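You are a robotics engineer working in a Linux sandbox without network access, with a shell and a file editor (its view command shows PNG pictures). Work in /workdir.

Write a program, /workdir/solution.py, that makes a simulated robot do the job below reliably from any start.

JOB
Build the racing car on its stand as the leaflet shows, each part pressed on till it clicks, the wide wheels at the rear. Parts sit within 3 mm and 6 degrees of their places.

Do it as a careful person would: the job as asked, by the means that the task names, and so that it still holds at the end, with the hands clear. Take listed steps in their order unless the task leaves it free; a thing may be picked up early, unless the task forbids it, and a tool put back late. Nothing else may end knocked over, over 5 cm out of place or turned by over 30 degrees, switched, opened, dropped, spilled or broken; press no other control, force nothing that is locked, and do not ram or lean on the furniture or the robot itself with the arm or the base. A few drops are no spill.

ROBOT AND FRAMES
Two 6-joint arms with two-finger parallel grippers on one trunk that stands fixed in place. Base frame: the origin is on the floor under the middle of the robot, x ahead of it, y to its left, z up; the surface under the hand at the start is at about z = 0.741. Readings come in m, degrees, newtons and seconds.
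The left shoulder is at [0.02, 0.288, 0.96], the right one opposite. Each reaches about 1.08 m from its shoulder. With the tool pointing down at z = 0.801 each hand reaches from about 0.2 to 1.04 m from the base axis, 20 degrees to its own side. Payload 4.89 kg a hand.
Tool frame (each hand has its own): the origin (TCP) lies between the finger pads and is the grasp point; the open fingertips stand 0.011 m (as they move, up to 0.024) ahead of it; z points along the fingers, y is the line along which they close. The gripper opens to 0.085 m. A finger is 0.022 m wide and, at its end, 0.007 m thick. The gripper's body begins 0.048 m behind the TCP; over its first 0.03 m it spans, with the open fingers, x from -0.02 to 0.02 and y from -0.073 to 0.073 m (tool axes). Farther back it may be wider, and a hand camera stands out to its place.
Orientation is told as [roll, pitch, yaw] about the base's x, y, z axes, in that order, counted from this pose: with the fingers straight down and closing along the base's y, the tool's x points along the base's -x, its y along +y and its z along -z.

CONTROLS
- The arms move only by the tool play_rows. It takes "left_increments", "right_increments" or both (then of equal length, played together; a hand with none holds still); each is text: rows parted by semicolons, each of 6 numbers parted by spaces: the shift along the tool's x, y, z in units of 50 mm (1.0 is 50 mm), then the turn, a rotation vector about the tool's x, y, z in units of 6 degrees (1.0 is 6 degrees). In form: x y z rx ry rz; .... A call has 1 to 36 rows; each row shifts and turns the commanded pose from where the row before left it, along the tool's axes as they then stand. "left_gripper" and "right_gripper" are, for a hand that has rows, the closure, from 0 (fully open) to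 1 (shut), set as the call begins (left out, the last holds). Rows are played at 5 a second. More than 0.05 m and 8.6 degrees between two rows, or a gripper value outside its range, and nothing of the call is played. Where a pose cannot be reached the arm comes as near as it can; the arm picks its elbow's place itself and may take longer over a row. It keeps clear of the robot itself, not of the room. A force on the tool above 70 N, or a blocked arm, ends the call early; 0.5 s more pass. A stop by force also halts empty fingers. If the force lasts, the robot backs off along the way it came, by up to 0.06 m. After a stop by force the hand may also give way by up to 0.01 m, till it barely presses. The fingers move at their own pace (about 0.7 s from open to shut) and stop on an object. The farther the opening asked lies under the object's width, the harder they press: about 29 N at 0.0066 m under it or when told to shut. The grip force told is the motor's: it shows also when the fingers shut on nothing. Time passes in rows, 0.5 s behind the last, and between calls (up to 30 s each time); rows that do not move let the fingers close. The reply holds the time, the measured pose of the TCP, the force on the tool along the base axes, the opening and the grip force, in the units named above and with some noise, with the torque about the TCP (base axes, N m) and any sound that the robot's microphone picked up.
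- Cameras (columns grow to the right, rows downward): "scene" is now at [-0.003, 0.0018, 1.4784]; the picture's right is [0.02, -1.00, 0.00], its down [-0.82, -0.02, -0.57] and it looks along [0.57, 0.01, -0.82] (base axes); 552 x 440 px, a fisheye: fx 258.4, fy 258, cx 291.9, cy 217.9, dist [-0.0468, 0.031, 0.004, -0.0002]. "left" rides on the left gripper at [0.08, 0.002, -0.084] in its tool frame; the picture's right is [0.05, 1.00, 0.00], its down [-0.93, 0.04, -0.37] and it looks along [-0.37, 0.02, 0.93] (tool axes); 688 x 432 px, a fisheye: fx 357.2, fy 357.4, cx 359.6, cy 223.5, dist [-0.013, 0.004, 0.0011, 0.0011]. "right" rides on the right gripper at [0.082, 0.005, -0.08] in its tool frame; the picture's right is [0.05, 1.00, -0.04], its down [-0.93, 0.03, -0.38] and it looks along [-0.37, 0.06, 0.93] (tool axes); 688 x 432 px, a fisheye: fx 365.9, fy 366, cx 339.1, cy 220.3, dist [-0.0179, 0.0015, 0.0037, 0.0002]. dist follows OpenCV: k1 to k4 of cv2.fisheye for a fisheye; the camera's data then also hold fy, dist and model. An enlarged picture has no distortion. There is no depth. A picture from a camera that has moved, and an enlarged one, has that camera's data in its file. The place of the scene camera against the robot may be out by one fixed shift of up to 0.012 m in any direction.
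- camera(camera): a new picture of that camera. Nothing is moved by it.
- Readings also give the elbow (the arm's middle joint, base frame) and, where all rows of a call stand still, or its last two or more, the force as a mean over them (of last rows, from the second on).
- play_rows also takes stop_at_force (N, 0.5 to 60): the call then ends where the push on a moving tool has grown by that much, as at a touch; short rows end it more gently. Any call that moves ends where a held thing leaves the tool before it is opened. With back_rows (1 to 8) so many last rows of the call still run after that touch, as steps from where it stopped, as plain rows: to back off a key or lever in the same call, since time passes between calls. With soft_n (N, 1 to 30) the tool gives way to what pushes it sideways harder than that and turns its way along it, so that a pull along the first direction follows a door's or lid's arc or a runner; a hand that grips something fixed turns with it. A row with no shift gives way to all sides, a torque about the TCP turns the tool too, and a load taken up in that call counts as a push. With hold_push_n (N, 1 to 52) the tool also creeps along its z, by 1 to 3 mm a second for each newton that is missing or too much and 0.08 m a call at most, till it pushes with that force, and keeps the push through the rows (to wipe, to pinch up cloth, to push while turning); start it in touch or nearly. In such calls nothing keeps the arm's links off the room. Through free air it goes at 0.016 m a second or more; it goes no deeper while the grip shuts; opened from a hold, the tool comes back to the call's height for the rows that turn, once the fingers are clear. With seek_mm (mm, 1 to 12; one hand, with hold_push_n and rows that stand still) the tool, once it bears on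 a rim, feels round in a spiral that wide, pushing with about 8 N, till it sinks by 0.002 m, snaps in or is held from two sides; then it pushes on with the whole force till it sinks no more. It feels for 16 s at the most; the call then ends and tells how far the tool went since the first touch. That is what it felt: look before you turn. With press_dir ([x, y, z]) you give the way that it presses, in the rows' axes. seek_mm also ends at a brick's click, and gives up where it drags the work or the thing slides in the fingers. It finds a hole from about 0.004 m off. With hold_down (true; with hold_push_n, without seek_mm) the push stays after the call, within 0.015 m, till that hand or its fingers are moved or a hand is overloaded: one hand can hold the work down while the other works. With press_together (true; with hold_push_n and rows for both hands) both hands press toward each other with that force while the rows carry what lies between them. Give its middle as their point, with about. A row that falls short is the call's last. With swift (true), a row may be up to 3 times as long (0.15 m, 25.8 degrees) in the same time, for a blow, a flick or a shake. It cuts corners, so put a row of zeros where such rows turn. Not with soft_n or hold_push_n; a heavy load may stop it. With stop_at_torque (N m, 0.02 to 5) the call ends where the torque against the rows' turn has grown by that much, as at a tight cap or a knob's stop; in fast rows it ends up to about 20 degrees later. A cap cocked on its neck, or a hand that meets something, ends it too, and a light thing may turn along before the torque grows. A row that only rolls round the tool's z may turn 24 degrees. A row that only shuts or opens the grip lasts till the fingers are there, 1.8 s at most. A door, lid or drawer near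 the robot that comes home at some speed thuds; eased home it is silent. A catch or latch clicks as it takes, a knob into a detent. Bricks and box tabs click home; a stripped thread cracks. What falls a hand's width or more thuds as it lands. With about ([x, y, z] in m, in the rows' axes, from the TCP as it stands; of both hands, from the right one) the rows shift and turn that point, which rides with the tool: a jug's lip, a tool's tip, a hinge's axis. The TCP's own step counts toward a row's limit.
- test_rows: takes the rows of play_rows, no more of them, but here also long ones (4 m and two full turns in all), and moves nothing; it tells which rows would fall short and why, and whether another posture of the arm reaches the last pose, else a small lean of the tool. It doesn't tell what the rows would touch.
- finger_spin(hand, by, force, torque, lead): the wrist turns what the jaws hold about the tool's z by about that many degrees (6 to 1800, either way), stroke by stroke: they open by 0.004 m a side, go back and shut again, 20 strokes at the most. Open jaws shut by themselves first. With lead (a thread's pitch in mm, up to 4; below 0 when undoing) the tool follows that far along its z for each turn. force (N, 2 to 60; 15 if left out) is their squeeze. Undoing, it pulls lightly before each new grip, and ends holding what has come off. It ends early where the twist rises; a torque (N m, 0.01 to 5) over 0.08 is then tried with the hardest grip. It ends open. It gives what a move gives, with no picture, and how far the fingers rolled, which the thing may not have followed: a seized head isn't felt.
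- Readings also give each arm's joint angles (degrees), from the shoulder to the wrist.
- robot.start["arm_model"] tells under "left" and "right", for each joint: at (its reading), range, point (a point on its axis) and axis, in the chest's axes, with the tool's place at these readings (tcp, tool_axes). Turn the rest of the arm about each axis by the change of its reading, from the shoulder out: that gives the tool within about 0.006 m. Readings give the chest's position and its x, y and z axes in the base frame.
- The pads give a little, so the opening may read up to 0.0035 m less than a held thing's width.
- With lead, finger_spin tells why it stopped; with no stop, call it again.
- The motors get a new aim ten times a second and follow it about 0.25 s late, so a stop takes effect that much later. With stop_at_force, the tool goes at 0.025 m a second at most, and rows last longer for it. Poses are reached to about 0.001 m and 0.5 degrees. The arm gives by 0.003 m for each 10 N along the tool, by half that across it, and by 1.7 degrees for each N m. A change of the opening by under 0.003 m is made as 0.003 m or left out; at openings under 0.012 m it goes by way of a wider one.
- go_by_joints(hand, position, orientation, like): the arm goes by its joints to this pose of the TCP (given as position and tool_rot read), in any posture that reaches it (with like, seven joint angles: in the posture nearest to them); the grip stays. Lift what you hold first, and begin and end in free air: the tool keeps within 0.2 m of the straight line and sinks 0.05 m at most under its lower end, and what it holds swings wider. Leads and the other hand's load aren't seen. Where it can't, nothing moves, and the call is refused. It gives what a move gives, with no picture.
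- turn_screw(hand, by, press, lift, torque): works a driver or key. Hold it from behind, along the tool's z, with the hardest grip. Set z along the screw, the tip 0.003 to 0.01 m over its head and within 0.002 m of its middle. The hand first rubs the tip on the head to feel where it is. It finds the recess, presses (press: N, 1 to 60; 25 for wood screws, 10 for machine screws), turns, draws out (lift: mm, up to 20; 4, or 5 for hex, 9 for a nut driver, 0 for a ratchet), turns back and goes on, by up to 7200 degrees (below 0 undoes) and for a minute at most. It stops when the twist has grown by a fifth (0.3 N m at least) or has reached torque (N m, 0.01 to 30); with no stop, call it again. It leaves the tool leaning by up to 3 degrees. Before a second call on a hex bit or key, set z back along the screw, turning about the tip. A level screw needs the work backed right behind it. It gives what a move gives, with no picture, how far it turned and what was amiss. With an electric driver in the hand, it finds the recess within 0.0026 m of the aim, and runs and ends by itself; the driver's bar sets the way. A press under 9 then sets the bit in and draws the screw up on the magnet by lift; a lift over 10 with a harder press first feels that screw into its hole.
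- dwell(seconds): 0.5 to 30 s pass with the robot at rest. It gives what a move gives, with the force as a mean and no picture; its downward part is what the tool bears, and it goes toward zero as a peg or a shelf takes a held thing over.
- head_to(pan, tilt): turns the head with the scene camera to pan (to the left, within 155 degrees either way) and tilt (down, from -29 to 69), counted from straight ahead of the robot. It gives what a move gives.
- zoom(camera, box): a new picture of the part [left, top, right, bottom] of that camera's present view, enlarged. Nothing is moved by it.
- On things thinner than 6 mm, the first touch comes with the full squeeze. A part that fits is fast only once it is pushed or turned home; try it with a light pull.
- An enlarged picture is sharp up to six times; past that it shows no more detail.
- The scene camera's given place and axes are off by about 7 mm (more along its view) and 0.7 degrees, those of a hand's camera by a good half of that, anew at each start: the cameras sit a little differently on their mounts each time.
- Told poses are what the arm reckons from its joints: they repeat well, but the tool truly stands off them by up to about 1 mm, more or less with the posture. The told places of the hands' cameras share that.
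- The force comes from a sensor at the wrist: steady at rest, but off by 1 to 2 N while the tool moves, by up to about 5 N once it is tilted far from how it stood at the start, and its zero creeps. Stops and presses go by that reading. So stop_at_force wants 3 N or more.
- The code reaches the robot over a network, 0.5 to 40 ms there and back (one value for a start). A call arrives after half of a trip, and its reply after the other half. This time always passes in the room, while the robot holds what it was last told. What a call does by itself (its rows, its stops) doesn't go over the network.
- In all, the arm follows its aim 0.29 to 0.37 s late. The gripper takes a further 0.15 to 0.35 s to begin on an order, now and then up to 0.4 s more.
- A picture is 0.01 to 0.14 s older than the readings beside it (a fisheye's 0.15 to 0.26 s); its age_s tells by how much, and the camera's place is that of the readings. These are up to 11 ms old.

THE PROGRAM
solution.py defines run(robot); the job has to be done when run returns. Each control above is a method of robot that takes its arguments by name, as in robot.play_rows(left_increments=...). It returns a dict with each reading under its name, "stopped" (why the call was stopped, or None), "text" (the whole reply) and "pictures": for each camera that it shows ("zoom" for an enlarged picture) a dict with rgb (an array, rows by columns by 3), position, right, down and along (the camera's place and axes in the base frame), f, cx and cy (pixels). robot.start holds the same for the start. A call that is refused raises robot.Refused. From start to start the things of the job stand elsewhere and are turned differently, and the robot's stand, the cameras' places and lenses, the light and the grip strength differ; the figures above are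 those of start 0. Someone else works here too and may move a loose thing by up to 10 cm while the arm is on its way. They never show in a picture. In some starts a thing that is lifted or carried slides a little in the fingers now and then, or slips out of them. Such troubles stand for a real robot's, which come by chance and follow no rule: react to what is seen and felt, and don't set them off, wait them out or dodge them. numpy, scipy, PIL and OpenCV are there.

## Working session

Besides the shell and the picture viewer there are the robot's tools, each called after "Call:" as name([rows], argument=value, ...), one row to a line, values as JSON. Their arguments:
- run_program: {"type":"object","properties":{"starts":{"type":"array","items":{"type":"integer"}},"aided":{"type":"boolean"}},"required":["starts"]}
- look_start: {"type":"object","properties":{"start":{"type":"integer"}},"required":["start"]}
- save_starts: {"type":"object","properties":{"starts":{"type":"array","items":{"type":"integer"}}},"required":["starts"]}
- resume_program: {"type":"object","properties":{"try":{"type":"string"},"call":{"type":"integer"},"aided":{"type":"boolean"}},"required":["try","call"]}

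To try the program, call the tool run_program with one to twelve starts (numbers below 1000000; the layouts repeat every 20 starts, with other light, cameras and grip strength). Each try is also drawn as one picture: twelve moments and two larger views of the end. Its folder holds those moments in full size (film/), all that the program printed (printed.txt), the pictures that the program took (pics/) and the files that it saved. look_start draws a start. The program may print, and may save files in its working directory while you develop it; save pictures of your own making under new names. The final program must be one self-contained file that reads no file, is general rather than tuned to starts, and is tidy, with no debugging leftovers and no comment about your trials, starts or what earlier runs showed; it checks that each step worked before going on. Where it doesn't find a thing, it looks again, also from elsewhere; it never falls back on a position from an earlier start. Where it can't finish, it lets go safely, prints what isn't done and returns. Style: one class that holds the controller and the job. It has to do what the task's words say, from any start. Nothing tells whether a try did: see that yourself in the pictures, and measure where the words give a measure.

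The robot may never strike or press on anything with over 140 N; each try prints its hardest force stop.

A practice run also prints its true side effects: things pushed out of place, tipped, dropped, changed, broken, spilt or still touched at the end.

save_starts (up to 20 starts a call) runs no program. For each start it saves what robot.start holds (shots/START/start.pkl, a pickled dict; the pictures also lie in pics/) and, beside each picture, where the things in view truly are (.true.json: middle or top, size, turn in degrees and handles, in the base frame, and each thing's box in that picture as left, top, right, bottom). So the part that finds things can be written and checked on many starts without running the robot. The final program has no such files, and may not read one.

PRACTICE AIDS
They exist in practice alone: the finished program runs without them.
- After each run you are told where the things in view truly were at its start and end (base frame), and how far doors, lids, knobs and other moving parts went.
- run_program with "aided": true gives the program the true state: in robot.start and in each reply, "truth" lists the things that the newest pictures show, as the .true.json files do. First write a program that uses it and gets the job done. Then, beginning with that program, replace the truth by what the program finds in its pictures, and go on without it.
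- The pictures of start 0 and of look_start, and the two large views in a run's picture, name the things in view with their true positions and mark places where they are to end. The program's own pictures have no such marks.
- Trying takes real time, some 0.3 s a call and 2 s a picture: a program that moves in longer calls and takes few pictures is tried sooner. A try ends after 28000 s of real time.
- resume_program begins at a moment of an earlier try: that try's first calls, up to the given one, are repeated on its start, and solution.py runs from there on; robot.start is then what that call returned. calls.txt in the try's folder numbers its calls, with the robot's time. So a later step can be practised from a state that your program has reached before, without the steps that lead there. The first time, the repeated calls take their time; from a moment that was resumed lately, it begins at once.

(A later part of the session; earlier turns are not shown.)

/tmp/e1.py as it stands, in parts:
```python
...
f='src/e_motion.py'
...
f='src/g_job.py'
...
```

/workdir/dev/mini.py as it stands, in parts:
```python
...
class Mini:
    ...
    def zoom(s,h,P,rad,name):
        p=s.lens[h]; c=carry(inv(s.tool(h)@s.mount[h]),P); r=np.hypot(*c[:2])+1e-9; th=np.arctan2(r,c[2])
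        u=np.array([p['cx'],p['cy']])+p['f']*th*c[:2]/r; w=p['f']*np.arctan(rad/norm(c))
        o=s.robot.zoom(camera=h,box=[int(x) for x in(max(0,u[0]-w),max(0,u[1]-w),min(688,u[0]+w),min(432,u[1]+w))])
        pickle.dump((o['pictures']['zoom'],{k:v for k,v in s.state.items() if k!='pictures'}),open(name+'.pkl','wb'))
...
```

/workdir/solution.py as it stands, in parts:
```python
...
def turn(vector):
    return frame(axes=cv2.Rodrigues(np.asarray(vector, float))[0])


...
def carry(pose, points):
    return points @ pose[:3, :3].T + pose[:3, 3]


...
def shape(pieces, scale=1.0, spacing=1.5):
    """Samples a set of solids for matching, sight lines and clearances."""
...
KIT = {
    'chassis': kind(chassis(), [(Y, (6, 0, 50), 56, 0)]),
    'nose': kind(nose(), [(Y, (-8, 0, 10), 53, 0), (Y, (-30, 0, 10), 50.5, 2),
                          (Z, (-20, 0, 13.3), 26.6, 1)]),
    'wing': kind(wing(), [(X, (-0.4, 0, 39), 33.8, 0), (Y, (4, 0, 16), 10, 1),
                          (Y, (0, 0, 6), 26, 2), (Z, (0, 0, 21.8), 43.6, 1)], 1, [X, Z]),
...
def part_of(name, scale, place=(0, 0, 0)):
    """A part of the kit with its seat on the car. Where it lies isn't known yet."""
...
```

Call:
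run_program(starts=[50,51,52,53,54,55,56,57,58,59])

```text
start 50: the program ran to its end; ended at 1498 s after 590 calls; force stops 0; side effects: none; picture: runs/028_start50/film.png
truly, at the start (base frame, m): racing car chassis middle [0.764, 0.007, 0.788], turned 84.0 degrees; copper radiator middle [0.754, 0.229, 0.767], turned -144.0 degrees; green nose cowl middle [0.81, 0.389, 0.774], turned 156.0 degrees; tan racing seat middle [0.905, 0.345, 0.776], turned 88.0 degrees; black dashboard middle [0.561, 0.28, 0.771], turned 74.0 degrees; silver roll hoop middle [0.658, 0.293, 0.791], turned -79.0 degrees; racing engine middle [0.884, -0.065, 0.778], turned -21.0 degrees; gold intake block middle [0.965, -0.245, 0.772], turned -2.0 degrees; grey gearbox middle [0.983, -0.197, 0.774], turned -107.0 degrees; yellow rear wing middle [0.889, -0.303, 0.777], turned 5.0 degrees; front racing wheel middle [0.598, 0.228, 0.784], turned -87.0 degrees; front racing wheel middle [0.635, 0.145, 0.784], turned 99.0 degrees; rear racing wheel middle [0.661, -0.07, 0.787], turned -79.0 degrees; rear racing wheel middle [0.679, -0.167, 0.787], turned 101.0 degrees
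truly, at the end (base frame, m): racing car chassis middle [0.765, 0.008, 0.788], turned 85.0 degrees; copper radiator middle [0.755, -0.098, 0.802], turned 85.0 degrees; green nose cowl middle [0.757, -0.082, 0.808], turned 85.0 degrees; tan racing seat middle [0.766, 0.019, 0.815], turned 85.0 degrees; black dashboard middle [0.762, -0.025, 0.81], turned 84.0 degrees; silver roll hoop middle [0.769, 0.048, 0.825], turned -96.0 degrees; racing engine middle [0.772, 0.079, 0.811], turned 85.0 degrees; gold intake block middle [0.772, 0.079, 0.832], turned 84.0 degrees; grey gearbox middle [0.776, 0.122, 0.808], turned 85.0 degrees; yellow rear wing middle [0.776, 0.128, 0.836], turned 84.0 degrees; front racing wheel middle [0.703, -0.065, 0.8], turned -95.0 degrees; front racing wheel middle [0.812, -0.076, 0.8], turned 85.0 degrees; rear racing wheel middle [0.832, 0.1, 0.8], turned 85.0 degrees; rear racing wheel middle [0.716, 0.111, 0.8], turned -95.0 degrees; blue lead middle [0.454, 0.694, 0.804]; green lead middle [0.542, 0.705, 0.804]
The car is built.

start 51: the program ran to its end; ended at 1598 s after 623 calls; force stops 0; side effects: none; picture: runs/028_start51/film.png
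truly, at the start (base frame, m): racing car chassis middle [0.706, -0.103, 0.789], turned 93.0 degrees; copper radiator middle [0.788, 0.199, 0.766], turned -52.0 degrees; green nose cowl middle [0.737, 0.097, 0.774], turned -113.0 degrees; tan racing seat middle [0.882, 0.172, 0.782], turned -138.0 degrees; black dashboard middle [0.556, 0.083, 0.766], turned 174.0 degrees; silver roll hoop middle [0.703, 0.173, 0.792], turned 66.0 degrees; racing engine middle [0.821, -0.283, 0.778], turned 62.0 degrees; gold intake block middle [0.705, -0.475, 0.772], turned -27.0 degrees; grey gearbox middle [0.824, -0.511, 0.774], turned 132.0 degrees; yellow rear wing middle [0.68, -0.285, 0.777], turned 104.0 degrees; front racing wheel middle [0.62, 0.089, 0.785], turned -103.0 degrees; front racing wheel middle [0.619, -0.013, 0.785], turned 89.0 degrees; rear racing wheel middle [0.583, -0.216, 0.788], turned -92.0 degrees; rear racing wheel middle [0.572, -0.315, 0.788], turned 84.0 degrees; blue project board middle [0.711, -0.125, 0.759], turned -96.0 degrees
truly, at the end (base frame, m): racing car chassis middle [0.706, -0.103, 0.789], turned 93.0 degrees; copper radiator middle [0.711, -0.215, 0.803], turned -88.0 degrees; green nose cowl middle [0.711, -0.198, 0.81], turned 93.0 degrees; tan racing seat middle [0.705, -0.092, 0.817], turned 93.0 degrees; black dashboard middle [0.708, -0.138, 0.812], turned 93.0 degrees; silver roll hoop middle [0.704, -0.061, 0.827], turned 93.0 degrees; racing engine middle [0.702, -0.028, 0.813], turned 93.0 degrees; gold intake block middle [0.702, -0.028, 0.835], turned 93.0 degrees; grey gearbox middle [0.7, 0.017, 0.81], turned 93.0 degrees; yellow rear wing middle [0.7, 0.023, 0.839], turned 93.0 degrees; front racing wheel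 middle [0.652, -0.189, 0.802], turned -87.0 degrees; front racing wheel middle [0.768, -0.183, 0.802], turned 93.0 degrees; rear racing wheel middle [0.762, 0.003, 0.802], turned 93.0 degrees; rear racing wheel middle [0.64, -0.003, 0.802], turned -87.0 degrees
The car is built.

start 52: the program ran to its end; ended at 1384 s after 549 calls; force stops 0; side effects: none; picture: runs/028_start52/film.png
truly, at the start (base frame, m): racing car chassis middle [0.725, -0.048, 0.772], turned -110.0 degrees; copper radiator middle [0.898, 0.223, 0.75], turned -29.0 degrees; green nose cowl middle [0.838, 0.186, 0.758], turned -141.0 degrees; tan racing seat middle [0.758, 0.272, 0.765], turned 12.0 degrees; black dashboard middle [0.482, 0.007, 0.743], turned -88.0 degrees; silver roll hoop middle [0.663, 0.251, 0.775], turned 29.0 degrees; racing engine middle [0.817, -0.26, 0.761], turned -62.0 degrees; gold intake block middle [0.851, -0.357, 0.751], turned -151.0 degrees; grey gearbox middle [0.721, -0.419, 0.758], turned 50.0 degrees; yellow rear wing middle [0.645, -0.377, 0.76], turned 163.0 degrees; front racing wheel middle [0.61, 0.174, 0.768], turned -26.0 degrees; front racing wheel middle [0.591, 0.065, 0.768], turned -113.0 degrees; rear racing wheel middle [0.57, -0.149, 0.771], turned 92.0 degrees; rear racing wheel middle [0.554, -0.249, 0.771], turned 84.0 degrees; blue project board middle [0.698, -0.054, 0.743], turned -96.0 degrees
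truly, at the end (base frame, m): racing car chassis middle [0.722, -0.048, 0.772], turned -111.0 degrees; copper radiator middle [0.76, 0.052, 0.785], turned -110.0 degrees; green nose cowl middle [0.754, 0.036, 0.791], turned -111.0 degrees; tan racing seat middle [0.718, -0.058, 0.799], turned -111.0 degrees; black dashboard middle [0.734, -0.017, 0.794], turned -111.0 degrees; silver roll hoop middle [0.708, -0.086, 0.808], turned -111.0 degrees; racing engine middle [0.697, -0.114, 0.795], turned 69.0 degrees; gold intake block middle [0.697, -0.114, 0.816], turned -111.0 degrees; grey gearbox middle [0.682, -0.155, 0.791], turned -111.0 degrees; yellow rear wing middle [0.68, -0.16, 0.819], turned -110.0 degrees; front racing wheel middle [0.801, 0.006, 0.784], turned 69.0 degrees; front racing wheel middle [0.699, 0.045, 0.784], turned -111.0 degrees; rear racing wheel middle [0.633, -0.119, 0.784], turned -111.0 degrees; rear racing wheel middle [0.742, -0.16, 0.784], turned 69.0 degrees
The car is built.

start 53: the program ran to its end; ended at 1398 s after 564 calls; force stops 0; side effects: none; picture: runs/028_start53/film.png
truly, at the start (base frame, m): racing car chassis middle [0.694, -0.069, 0.78], turned 62.0 degrees; copper radiator middle [0.663, 0.148, 0.758], turned 107.0 degrees; green nose cowl middle [0.784, 0.201, 0.766], turned 72.0 degrees; tan racing seat middle [0.707, 0.239, 0.774], turned 58.0 degrees; black dashboard middle [0.556, -0.076, 0.763], turned 177.0 degrees; silver roll hoop middle [0.601, 0.191, 0.783], turned 155.0 degrees; racing engine middle [0.821, -0.281, 0.769], turned -160.0 degrees; gold intake block middle [0.661, -0.448, 0.764], turned 73.0 degrees; grey gearbox middle [0.766, -0.485, 0.766],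 turned -167.0 degrees; yellow rear wing middle [0.659, -0.277, 0.769], turned -89.0 degrees; front racing wheel middle [0.547, 0.099, 0.776], turned -19.0 degrees; front racing wheel middle [0.54, 0.003, 0.776], turned -13.0 degrees; rear racing wheel middle [0.561, -0.215, 0.779], turned 82.0 degrees; rear racing wheel middle [0.568, -0.315, 0.779], turned 81.0 degrees; blue project board middle [0.673, -0.106, 0.751], turned -88.0 degrees
truly, at the end (base frame, m): racing car chassis middle [0.693, -0.072, 0.78], turned 62.0 degrees; copper radiator middle [0.642, -0.168, 0.794], turned -118.0 degrees; green nose cowl middle [0.65, -0.153, 0.8], turned 62.0 degrees; tan racing seat middle [0.698, -0.062, 0.808], turned 62.0 degrees; black dashboard middle [0.677, -0.102, 0.803], turned 62.0 degrees; silver roll hoop middle [0.712, -0.035, 0.818], turned 62.0 degrees; racing engine middle [0.727, -0.007, 0.804], turned -118.0 degrees; gold intake block middle [0.727, -0.007, 0.825], turned 62.0 degrees; grey gearbox middle [0.747, 0.031, 0.8], turned 61.0 degrees; yellow rear wing middle [0.75, 0.037, 0.829], turned 63.0 degrees; front racing wheel middle [0.605, -0.117, 0.793], turned -118.0 degrees; front racing wheel middle [0.705, -0.169, 0.793], turned 62.0 degrees; rear racing wheel middle [0.792, -0.011, 0.793], turned 62.0 degrees; rear racing wheel middle [0.687, 0.045, 0.793], turned -118.0 degrees; blue lead middle [0.531, 0.625, 0.755]
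The car is built.

start 54: the program ran to its end; ended at 1347 s after 537 calls; force stops 0; side effects: none; picture: runs/028_start54/film.png
truly, at the start (base frame, m): racing car chassis middle [0.73, -0.107, 0.785], turned -89.0 degrees; copper radiator middle [0.897, 0.202, 0.762], turned -33.0 degrees; green nose cowl middle [0.73, 0.097, 0.77], turned 133.0 degrees; tan racing seat middle [0.765, 0.213, 0.778], turned -169.0 degrees; black dashboard middle [0.562, -0.118, 0.767], turned -176.0 degrees; silver roll hoop middle [0.689, 0.201, 0.788], turned -120.0 degrees; racing engine middle [0.82, -0.277, 0.773], turned -171.0 degrees; gold intake block middle [0.671, -0.485, 0.768], turned -66.0 degrees; grey gearbox middle [0.682, -0.287, 0.77], turned 173.0 degrees; yellow rear wing middle [0.844, -0.421, 0.77], turned -26.0 degrees; front racing wheel middle [0.614, 0.116, 0.78], turned 71.0 degrees; front racing wheel middle [0.601, 0.016, 0.78], turned 82.0 degrees; rear racing wheel middle [0.569, -0.193, 0.783], turned 82.0 degrees; rear racing wheel middle [0.556, -0.293, 0.783], turned 82.0 degrees; blue project board middle [0.705, -0.105, 0.754], turned -98.0 degrees
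truly, at the end (base frame, m): racing car chassis middle [0.731, -0.107, 0.785], turned -89.0 degrees; copper radiator middle [0.728, 0.005, 0.799], turned -89.0 degrees; green nose cowl middle [0.729, -0.012, 0.805], turned -89.0 degrees; tan racing seat middle [0.731, -0.118, 0.813], turned -89.0 degrees; black dashboard middle [0.73, -0.072, 0.808], turned -89.0 degrees; silver roll hoop middle [0.731, -0.15, 0.823], turned 91.0 degrees; racing engine middle [0.732, -0.182, 0.809], turned -89.0 degrees; gold intake block middle [0.732, -0.182, 0.831], turned 91.0 degrees; grey gearbox middle [0.733, -0.227, 0.805], turned -89.0 degrees; yellow rear wing middle [0.733, -0.233, 0.835], turned -89.0 degrees; front racing wheel middle [0.787, -0.023, 0.797], turned 91.0 degrees; front racing wheel middle [0.671, -0.025, 0.797], turned -89.0 degrees; rear racing wheel middle [0.671, -0.212, 0.797], turned -89.0 degrees; rear racing wheel middle [0.794, -0.209, 0.797], turned 91.0 degrees; blue lead middle [0.593, 0.621, 0.801]
The car is built.

start 55: the program ran to its end; ended at 1611 s after 637 calls; force stops 0; side effects: none; picture: runs/028_start55/film.png
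truly, at the start (base frame, m): racing car chassis middle [0.809, -0.025, 0.781], turned -89.0 degrees; copper radiator middle [0.899, 0.213, 0.759], turned 174.0 degrees; green nose cowl middle [0.986, 0.257, 0.765], turned -61.0 degrees; tan racing seat middle [0.889, 0.344, 0.774], turned 89.0 degrees; black dashboard middle [0.666, 0.044, 0.764], turned -161.0 degrees; silver roll hoop middle [0.733, 0.282, 0.784], turned 76.0 degrees; racing engine middle [0.923, -0.141, 0.77], turned -12.0 degrees; gold intake block middle [0.78, -0.243, 0.765], turned 163.0 degrees; grey gearbox middle [0.764, -0.385, 0.767], turned 59.0 degrees; yellow rear wing middle [0.908, -0.339, 0.769], turned -16.0 degrees; front racing wheel middle [0.669, 0.191, 0.777], turned 94.0 degrees; front racing wheel middle [0.679, 0.091, 0.777], turned -23.0 degrees; rear racing wheel middle [0.669, -0.122, 0.78], turned 88.0 degrees; rear racing wheel middle [0.658, -0.224, 0.78], turned 97.0 degrees
truly, at the end (base frame, m): racing car chassis middle [0.81, -0.026, 0.781], turned -90.0 degrees; copper radiator middle [0.81, 0.084, 0.795], turned -90.0 degrees; green nose cowl middle [0.81, 0.067, 0.802], turned -90.0 degrees; tan racing seat middle [0.81, -0.037, 0.809], turned -91.0 degrees; black dashboard middle [0.81, 0.008, 0.804], turned -90.0 degrees; silver roll hoop middle [0.81, -0.068, 0.819], turned -90.0 degrees; racing engine middle [0.81, -0.1, 0.805], turned 90.0 degrees; gold intake block middle [0.81, -0.1, 0.827], turned -90.0 degrees; grey gearbox middle [0.81, -0.144, 0.802], turned -90.0 degrees; yellow rear wing middle [0.81, -0.151, 0.831], turned -90.0 degrees; front racing wheel middle [0.866, 0.055, 0.794], turned 90.0 degrees; front racing wheel middle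 [0.753, 0.055, 0.794], turned -90.0 degrees; rear racing wheel middle [0.75, -0.128, 0.794], turned -90.0 degrees; rear racing wheel middle [0.87, -0.128, 0.794], turned 90.0 degrees
The car is built.

start 56: the program ran to its end; ended at 1511 s after 622 calls; force stops 0; side effects: none; picture: runs/028_start56/film.png
truly, at the start (base frame, m): racing car chassis middle [0.812, 0.054, 0.784], turned -90.0 degrees; copper radiator middle [0.805, 0.473, 0.762], turned 60.0 degrees; green nose cowl middle [0.779, 0.238, 0.77], turned 16.0 degrees; tan racing seat middle [0.743, 0.364, 0.777], turned 88.0 degrees; black dashboard middle [0.657, 0.435, 0.767], turned 27.0 degrees; silver roll hoop middle [0.677, 0.367, 0.787], turned 79.0 degrees; racing engine middle [0.945, 0.038, 0.773], turned 35.0 degrees; gold intake block middle [0.964, -0.113, 0.768], turned 21.0 degrees; grey gearbox middle [0.848, -0.132, 0.77], turned -32.0 degrees; yellow rear wing middle [0.827, -0.215, 0.772], turned -98.0 degrees; front racing wheel middle [0.616, 0.291, 0.78], turned -171.0 degrees; front racing wheel middle [0.636, 0.197, 0.78], turned 97.0 degrees; rear racing wheel middle [0.682, -0.01, 0.783], turned 101.0 degrees; rear racing wheel middle [0.702, -0.109, 0.783], turned -71.0 degrees; blue project board middle [0.782, 0.118, 0.755], turned -79.0 degrees
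truly, at the end (base frame, m): racing car chassis middle [0.813, 0.057, 0.784], turned -90.0 degrees; copper radiator middle [0.813, 0.165, 0.797], turned 91.0 degrees; green nose cowl middle [0.813, 0.148, 0.804], turned -89.0 degrees; tan racing seat middle [0.813, 0.047, 0.811], turned -90.0 degrees; black dashboard middle [0.813, 0.091, 0.806], turned -90.0 degrees; silver roll hoop middle [0.814, 0.017, 0.82], turned -89.0 degrees; racing engine middle [0.814, -0.014, 0.807], turned 90.0 degrees; gold intake block middle [0.814, -0.014, 0.828], turned 90.0 degrees; grey gearbox middle [0.814, -0.057, 0.804], turned -90.0 degrees; yellow rear wing middle [0.814, -0.063, 0.832], turned -89.0 degrees; front racing wheel middle [0.868, 0.137, 0.796], turned 90.0 degrees; front racing wheel middle [0.758, 0.136, 0.796], turned -90.0 degrees; rear racing wheel middle [0.756, -0.042, 0.796], turned -90.0 degrees; rear racing wheel middle [0.872, -0.041, 0.796], turned 90.0 degrees
wing: it is no longer where it lay
The car is built.

start 57: the program ran to its end; ended at 1460 s after 582 calls; force stops 0; side effects: none; picture: runs/028_start57/film.png
truly, at the start (base frame, m): racing car chassis middle [0.772, 0.029, 0.771], turned -83.0 degrees; copper radiator middle [0.718, 0.277, 0.749], turned -130.0 degrees; green nose cowl middle [0.89, 0.301, 0.757], turned -155.0 degrees; tan racing seat middle [0.713, 0.342, 0.764], turned -92.0 degrees; black dashboard middle [0.598, 0.249, 0.754], turned 112.0 degrees; silver roll hoop middle [0.668, 0.287, 0.774], turned 122.0 degrees; racing engine middle [0.924, -0.114, 0.76], turned -122.0 degrees; gold intake block middle [0.859, -0.234, 0.755], turned -81.0 degrees; grey gearbox middle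 [0.929, -0.319, 0.757], turned -27.0 degrees; yellow rear wing middle [0.804, -0.3, 0.759], turned -64.0 degrees; front racing wheel middle [0.614, 0.193, 0.767], turned 102.0 degrees; front racing wheel middle [0.625, 0.092, 0.767], turned 107.0 degrees; rear racing wheel middle [0.673, -0.115, 0.77], turned 102.0 degrees; rear racing wheel middle [0.694, -0.215, 0.77], turned 102.0 degrees; blue project board middle [0.77, 0.013, 0.742], turned -78.0 degrees
truly, at the end (base frame, m): racing car chassis middle [0.77, 0.028, 0.771], turned -83.0 degrees; copper radiator middle [0.757, 0.135, 0.785], turned 97.0 degrees; green nose cowl middle [0.759, 0.118, 0.791], turned -83.0 degrees; tan racing seat middle [0.771, 0.017, 0.798], turned -83.0 degrees; black dashboard middle [0.766, 0.062, 0.793], turned -84.0 degrees; silver roll hoop middle [0.775, -0.012, 0.808], turned 96.0 degrees; racing engine middle [0.778, -0.043, 0.794], turned -83.0 degrees; gold intake block middle [0.778, -0.043, 0.815], turned 97.0 degrees; grey gearbox middle [0.784, -0.086, 0.791], turned -83.0 degrees; yellow rear wing middle [0.784, -0.092, 0.819], turned -83.0 degrees; front racing wheel middle [0.815, 0.114, 0.783], turned 97.0 degrees; front racing wheel middle [0.705, 0.1, 0.783], turned -83.0 degrees; rear racing wheel middle [0.724, -0.077, 0.783], turned -83.0 degrees; rear racing wheel middle [0.84, -0.063, 0.783], turned 97.0 degrees; blue lead middle [0.43, 0.703, 0.77]
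The car is built.

start 58: the program ran to its end; ended at 1664 s after 662 calls; force stops 0; side effects: none; picture: runs/028_start58/film.png
truly, at the start (base frame, m): racing car chassis middle [0.758, -0.149, 0.782], turned -107.0 degrees; copper radiator middle [0.803, 0.096, 0.76], turned -50.0 degrees; green nose cowl middle [1.016, 0.076, 0.764], turned 163.0 degrees; tan racing seat middle [0.931, 0.186, 0.775], turned 176.0 degrees; black dashboard middle [0.821, 0.2, 0.764], turned -109.0 degrees; silver roll hoop middle [0.783, 0.146, 0.785], turned -111.0 degrees; racing engine middle [0.817, -0.352, 0.771], turned -110.0 degrees; gold intake block middle [0.674, -0.39, 0.766], turned 56.0 degrees; grey gearbox middle [0.863, -0.475, 0.764], turned -167.0 degrees; yellow rear wing middle [0.768, -0.528, 0.77], turned 66.0 degrees; front racing wheel middle [0.697, 0.075, 0.778], turned 79.0 degrees; front racing wheel middle [0.67, -0.024, 0.778], turned 70.0 degrees; rear racing wheel middle [0.6, -0.229, 0.781], turned 75.0 degrees; rear racing wheel middle [0.575, -0.327, 0.781], turned 69.0 degrees; blue project board middle [0.755, -0.158, 0.752], turned -105.0 degrees
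truly, at the end (base frame, m): racing car chassis middle [0.76, -0.155, 0.782], turned -108.0 degrees; copper radiator middle [0.794, -0.049, 0.796], turned 72.0 degrees; green nose cowl middle [0.788, -0.066, 0.802], turned -108.0 degrees; tan racing seat middle [0.756, -0.165, 0.81], turned -107.0 degrees; black dashboard middle [0.77, -0.122, 0.805], turned -108.0 degrees; silver roll hoop middle [0.747, -0.195, 0.82], turned 72.0 degrees; racing engine middle [0.737, -0.225, 0.806], turned -108.0 degrees; gold intake block middle [0.737, -0.225, 0.828], turned 72.0 degrees; grey gearbox middle [0.723, -0.267, 0.802], turned -108.0 degrees; yellow rear wing middle [0.721, -0.273, 0.832], turned -107.0 degrees; front racing wheel middle [0.839, -0.094, 0.795], turned 72.0 degrees; front racing wheel middle [0.73, -0.059, 0.795], turned -108.0 degrees; rear racing wheel middle [0.671, -0.233, 0.795], turned -108.0 degrees; rear racing wheel middle [0.786, -0.27, 0.795], turned 72.0 degrees
dashboard: it is no longer where it lay
The car is built.

start 59: the program ran to its end; ended at 1629 s after 669 calls; force stops 0; side effects: none; picture: runs/028_start59/film.png
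truly, at the start (base frame, m): racing car chassis middle [0.781, -0.103, 0.777], turned -100.0 degrees; copper radiator middle [0.887, 0.232, 0.755], turned 115.0 degrees; green nose cowl middle [0.854, 0.141, 0.763], turned 83.0 degrees; tan racing seat middle [0.824, 0.239, 0.771], turned 154.0 degrees; black dashboard middle [0.728, 0.291, 0.76], turned 40.0 degrees; silver roll hoop middle [0.748, 0.171, 0.78], turned 73.0 degrees; racing engine middle [0.887, -0.082, 0.766], turned 150.0 degrees; gold intake block middle [0.913, -0.456, 0.75], turned -104.0 degrees; grey gearbox middle [0.755, -0.28, 0.763], turned 3.0 degrees; yellow rear wing middle [0.741, -0.513, 0.765], turned -47.0 degrees; front racing wheel middle [0.688, 0.109, 0.773], turned 80.0 degrees; front racing wheel middle [0.672, 0.012, 0.773], turned -33.0 degrees; rear racing wheel middle [0.634, -0.191, 0.776], turned 80.0 degrees; rear racing wheel middle [0.625, -0.29, 0.776], turned 80.0 degrees; blue project board middle [0.774, -0.11, 0.748], turned -100.0 degrees; blue lead middle [0.777, 0.576, 0.793]
truly, at the end (base frame, m): racing car chassis middle [0.781, -0.105, 0.777], turned -101.0 degrees; copper radiator middle [0.801, 0.002, 0.791], turned 79.0 degrees; green nose cowl middle [0.797, -0.015, 0.797], turned -100.0 degrees; tan racing seat middle [0.779, -0.116, 0.805], turned -100.0 degrees; black dashboard middle [0.787, -0.072, 0.8], turned -101.0 degrees; silver roll hoop middle [0.773, -0.146, 0.815], turned -100.0 degrees; racing engine middle [0.767, -0.177, 0.801], turned -101.0 degrees; gold intake block middle [0.767, -0.177, 0.822], turned -101.0 degrees; grey gearbox middle [0.759, -0.22, 0.797], turned -101.0 degrees; yellow rear wing middle [0.758, -0.226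, 0.826], turned -101.0 degrees; front racing wheel middle [0.851, -0.037, 0.79], turned 79.0 degrees; front racing wheel middle [0.74, -0.016, 0.79], turned -101.0 degrees; rear racing wheel middle [0.704, -0.193, 0.79], turned -101.0 degrees; rear racing wheel middle [0.821, -0.215, 0.79], turned 79.0 degrees
nose: it slipped out of the fingers
nose: it slipped out of the fingers
The car is built.
```

```bash
cd /workdir && md5sum solution.py runs/028_start50/solution.py; ls runs/028_start50; ls runs/028_start50/pics | head -8; ls runs/028_start50/pics | wc -l; sed -n '1,3p' runs/028_start50/calls.txt | cut -c1-200; grep -c -i "snap\|click" runs/028_*/calls.txt; grep -i -h "thud\|crack" runs/028_*/calls.txt | cut -c1-160 | head
cat > /tmp/chk.py <<'EOF'
import numpy as np
# chassis, radiator, nose, seat, dashboard, hoop, engine, intake, gearbox, wing, front x2, rear x2: x y z yaw
E={50:"765 8 788 85;755 -98 802 85;757 -82 808 85;766 19 815 85;762 -25 810 84;769 48 825 -96;772 79 811 85;772 79 832 84;776 122 808 85;776 128 836 84;703 -65 800 -95;812 -76 800 85;832 100 800 85;716 111 800 -95",
51:"706 -103 789 93;711 -215 803 -88;711 -198 810 93;705 -92 817 93;708 -138 812 93;704 -61 827 93;702 -28 813 93;702 -28 835 93;700 17 810 93;700 23 839 93;652 -189 802 -87;768 -183 802 93;762 3 802 93;640 -3 802 -87",
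52:"722 -48 772 -111;760 52 785 -110;754 36 791 -111;718 -58 799 -111;734 -17 794 -111;708 -86 808 -111;697 -114 795 69;697 -114 816 -111;682 -155 791 -111;680 -160 819 -110;801 6 784 69;699 45 784 -111;633 -119 784 -111;742 -160 784 69",
53:"693 -72 780 62;642 -168 794 -118;650 -153 800 62;698 -62 808 62;677 -102 803 62;712 -35 818 62;727 -7 804 -118;727 -7 825 62;747 31 800 61;750 37 829 63;605 -117 793 -118;705 -169 793 62;792 -11 793 62;687 45 793 -118",
54:"731 -107 785 -89;728 5 799 -89;729 -12 805 -89;731 -118 813 -89;730 -72 808 -89;731 -150 823 91;732 -182 809 -89;732 -182 831 91;733 -227 805 -89;733 -233 835 -89;787 -23 797 91;671 -25 797 -89;671 -212 797 -89;794 -209 797 91",
55:"810 -26 781 -90;810 84 795 -90;810 67 802 -90;810 -37 809 -91;810 8 804 -90;810 -68 819 -90;810 -100 805 90;810 -100 827 -90;810 -144 802 -90;810 -151 831 -90;866 55 794 90;753 55 794 -90;750 -128 794 -90;870 -128 794 90",
56:"813 57 784 -90;813 165 797 91;813 148 804 -89;813 47 811 -90;813 91 806 -90;814 17 820 -89;814 -14 807 90;814 -14 828 90;814 -57 804 -90;814 -63 832 -89;868 137 796 90;758 136 796 -90;756 -42 796 -90;872 -41 796 90",
57:"770 28 771 -83;757 135 785 97;759 118 791 -83;771 17 798 -83;766 62 793 -84;775 -12 808 96;778 -43 794 -83;778 -43 815 97;784 -86 791 -83;784 -92 819 -83;815 114 783 97;705 100 783 -83;724 -77 783 -83;840 -63 783 97",
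58:"760 -155 782 -108;794 -49 796 72;788 -66 802 -108;756 -165 810 -107;770 -122 805 -108;747 -195 820 72;737 -225 806 -108;737 -225 828 72;723 -267 802 -108;721 -273 832 -107;839 -94 795 72;730 -59 795 -108;671 -233 795 -108;786 -270 795 72",
59:"781 -105 777 -101;801 2 791 79;797 -15 797 -100;779 -116 805 -100;787 -72 800 -101;773 -146 815 -100;767 -177 801 -101;767 -177 822 -101;759 -220 797 -101;758 -226 826 -101;851 -37 790 79;740 -16 790 -101;704 -193 790 -101;821 -215 790 79"}
import sys; sys.path.insert(0,'/workdir'); import solution as S
P={}
for n,pl in S.LEAFLET:
    p=S.part_of(n,1,pl); P.setdefault(n,[]).append(S.carry(p.seat,p.model.middle)-S.part_of('chassis',1).model.middle)
N=['radiator','nose','seat','dashboard','hoop','engine','intake','gearbox','wing']+['front wheel']*2+['rear wheel']*2
for s,t in E.items():
    A=np.array([r.split() for r in t.split(';')],float); L=(A[1:,:3]-A[0,:3])@S.turn(A[0,3]*S.DEG*S.Z)[:3,:3]
    k=(L[11:,0].mean()-L[9:11,0].mean())/190
    e=[min(np.linalg.norm(l-k*q) for q in P[n]) for n,l in zip(N,L)]
    a=[abs((y-A[0,3]+m/2)%m-m/2) for n,y in zip(N,A[1:,3]) for m in [180 if len(S.KIT[n].twins)>1 else 360]]
    print(s,'scale %.3f worst %.1f mm (%s), %.0f deg'%(k,max(e),N[int(np.argmax(e))],max(a)))
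EOF
python3 /tmp/chk.py
python3 - <<'EOF'
import glob,cv2,numpy as np
L=[];C=[]
for s in range(50,60):
    F=sorted(glob.glob(f'/workdir/runs/028_start{s}/pics/*zoom.png'),key=lambda f:int(f.split('/')[-1].split('_')[0]))
    im=cv2.imread(F[0]); h,w=im.shape[:2]
    L.append(cv2.resize(im[int(.2*h):int(.5*h),int(.25*w):int(.8*w)],(640,350)))
    C.append(cv2.resize(cv2.imread(F[-2])[::-1,::-1],(380,380)))
print(im.shape)
L+=[0*L[0]]*2
cv2.imwrite('/workdir/pics/leaflets_final.png',np.vstack([np.hstack(L[i:i+3]) for i in range(0,12,3)]))
cv2.imwrite('/workdir/pics/cars_final.png',np.vstack([np.hstack(C[i:i+5]) for i in (0,5)]))
EOF
```

```text
29ba99b0681cc48f3052b20a29636df4  solution.py
29ba99b0681cc48f3052b20a29636df4  runs/028_start50/solution.py
calls.txt
film
film.png
pics
printed.txt
solution.py
000_left.json
000_left.png
000_right.json
000_right.png
000_scene.json
000_scene.png
006_zoom.json
006_zoom.png
296
1 2.5 s play_rows
2 5.2 s play_rows
3 6.4 s head_to
runs/028_start50/calls.txt:0
runs/028_start51/calls.txt:0
runs/028_start52/calls.txt:0
runs/028_start53/calls.txt:0
runs/028_start54/calls.txt:0
runs/028_start55/calls.txt:0
runs/028_start56/calls.txt:0
runs/028_start57/calls.txt:0
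runs/028_start58/calls.txt:0
runs/028_start59/calls.txt:0
50 scale 0.930 worst 1.3 mm (gearbox), 1 deg
51 scale 0.980 worst 1.1 mm (front wheel), 1 deg
52 scale 0.929 worst 1.3 mm (rear wheel), 1 deg
53 scale 0.952 worst 1.3 mm (rear wheel), 1 deg
54 scale 0.982 worst 1.3 mm (front wheel), 0 deg
55 scale 0.963 worst 1.4 mm (wing), 1 deg
56 scale 0.937 worst 1.5 mm (hoop), 1 deg
57 scale 0.939 worst 0.8 mm (intake), 1 deg
58 scale 0.967 worst 1.6 mm (front wheel), 1 deg
59 scale 0.950 worst 1.8 mm (front wheel), 1 deg
(552, 552, 3)
```

View /workdir/pics/leaflets_final.png

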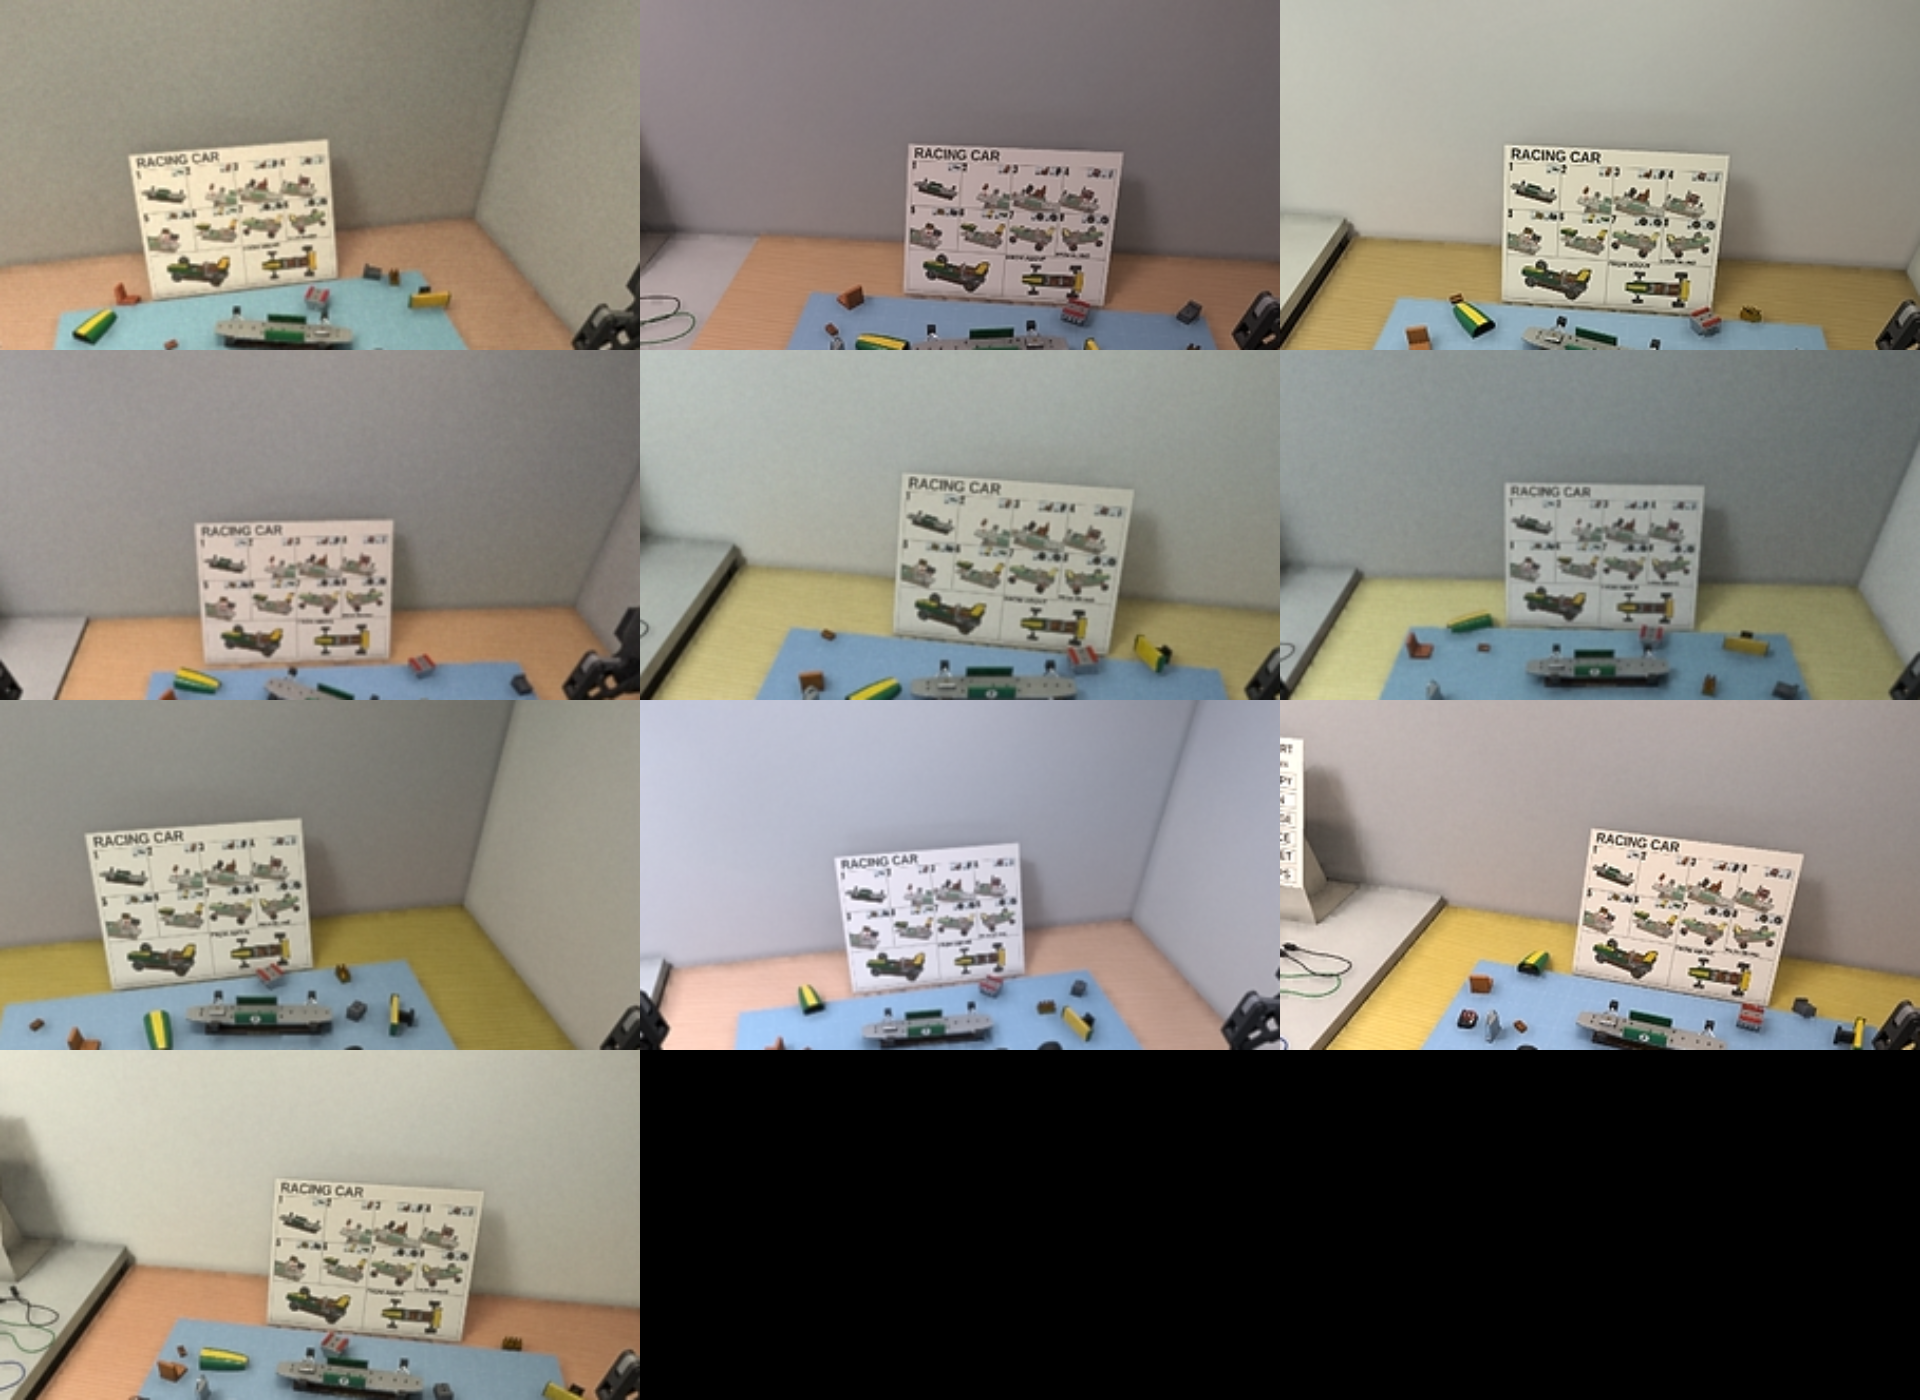

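View /workdir/pics/cars_final.png

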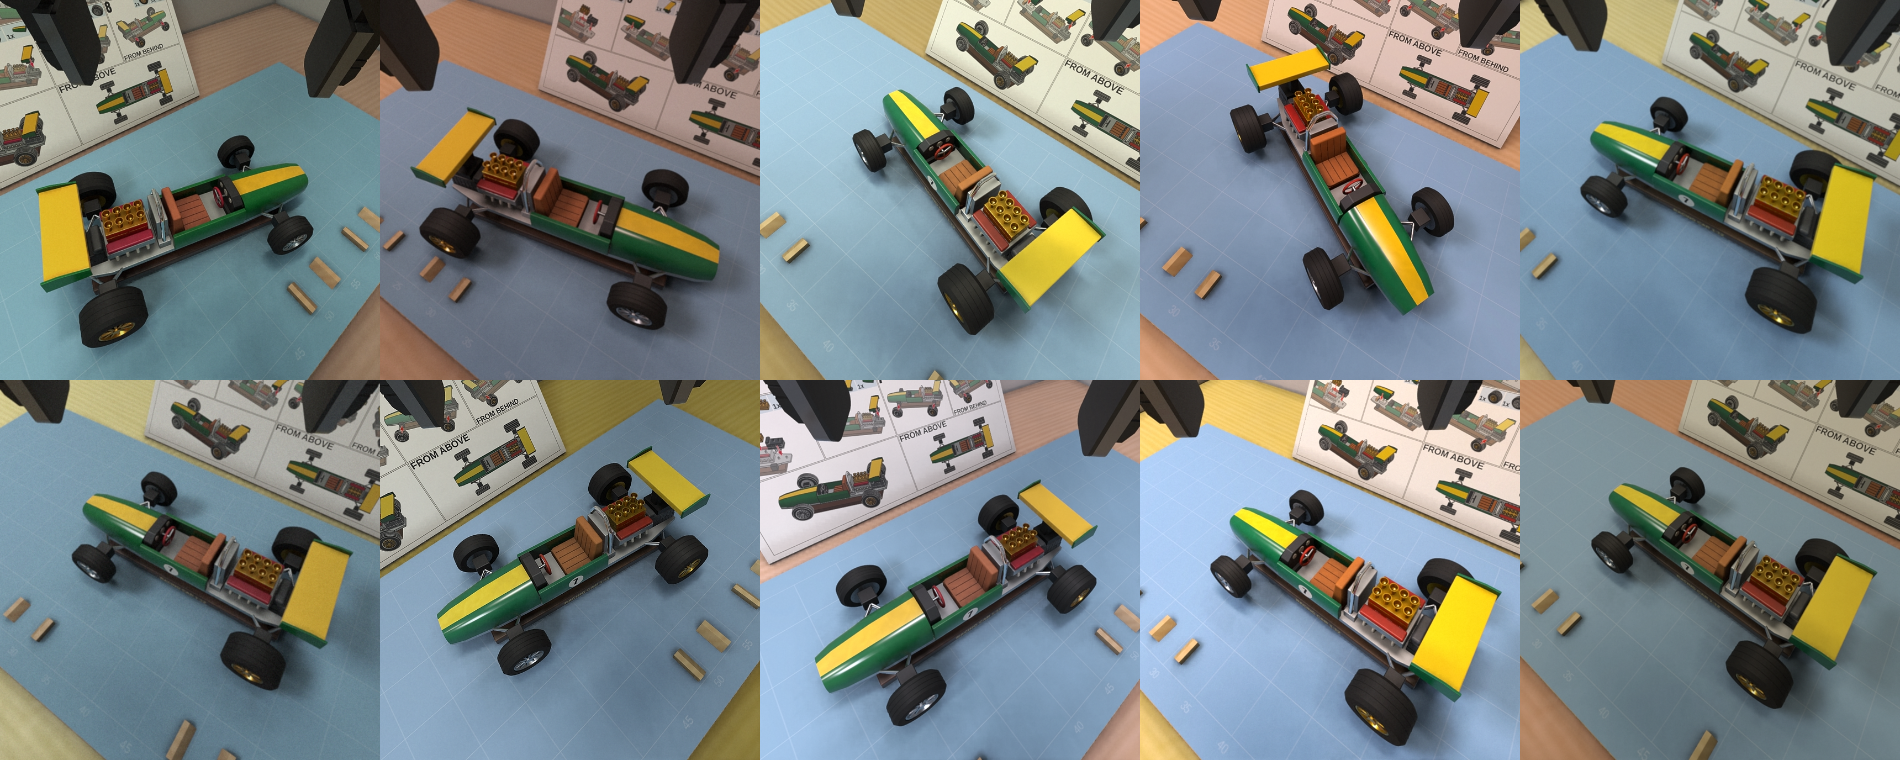

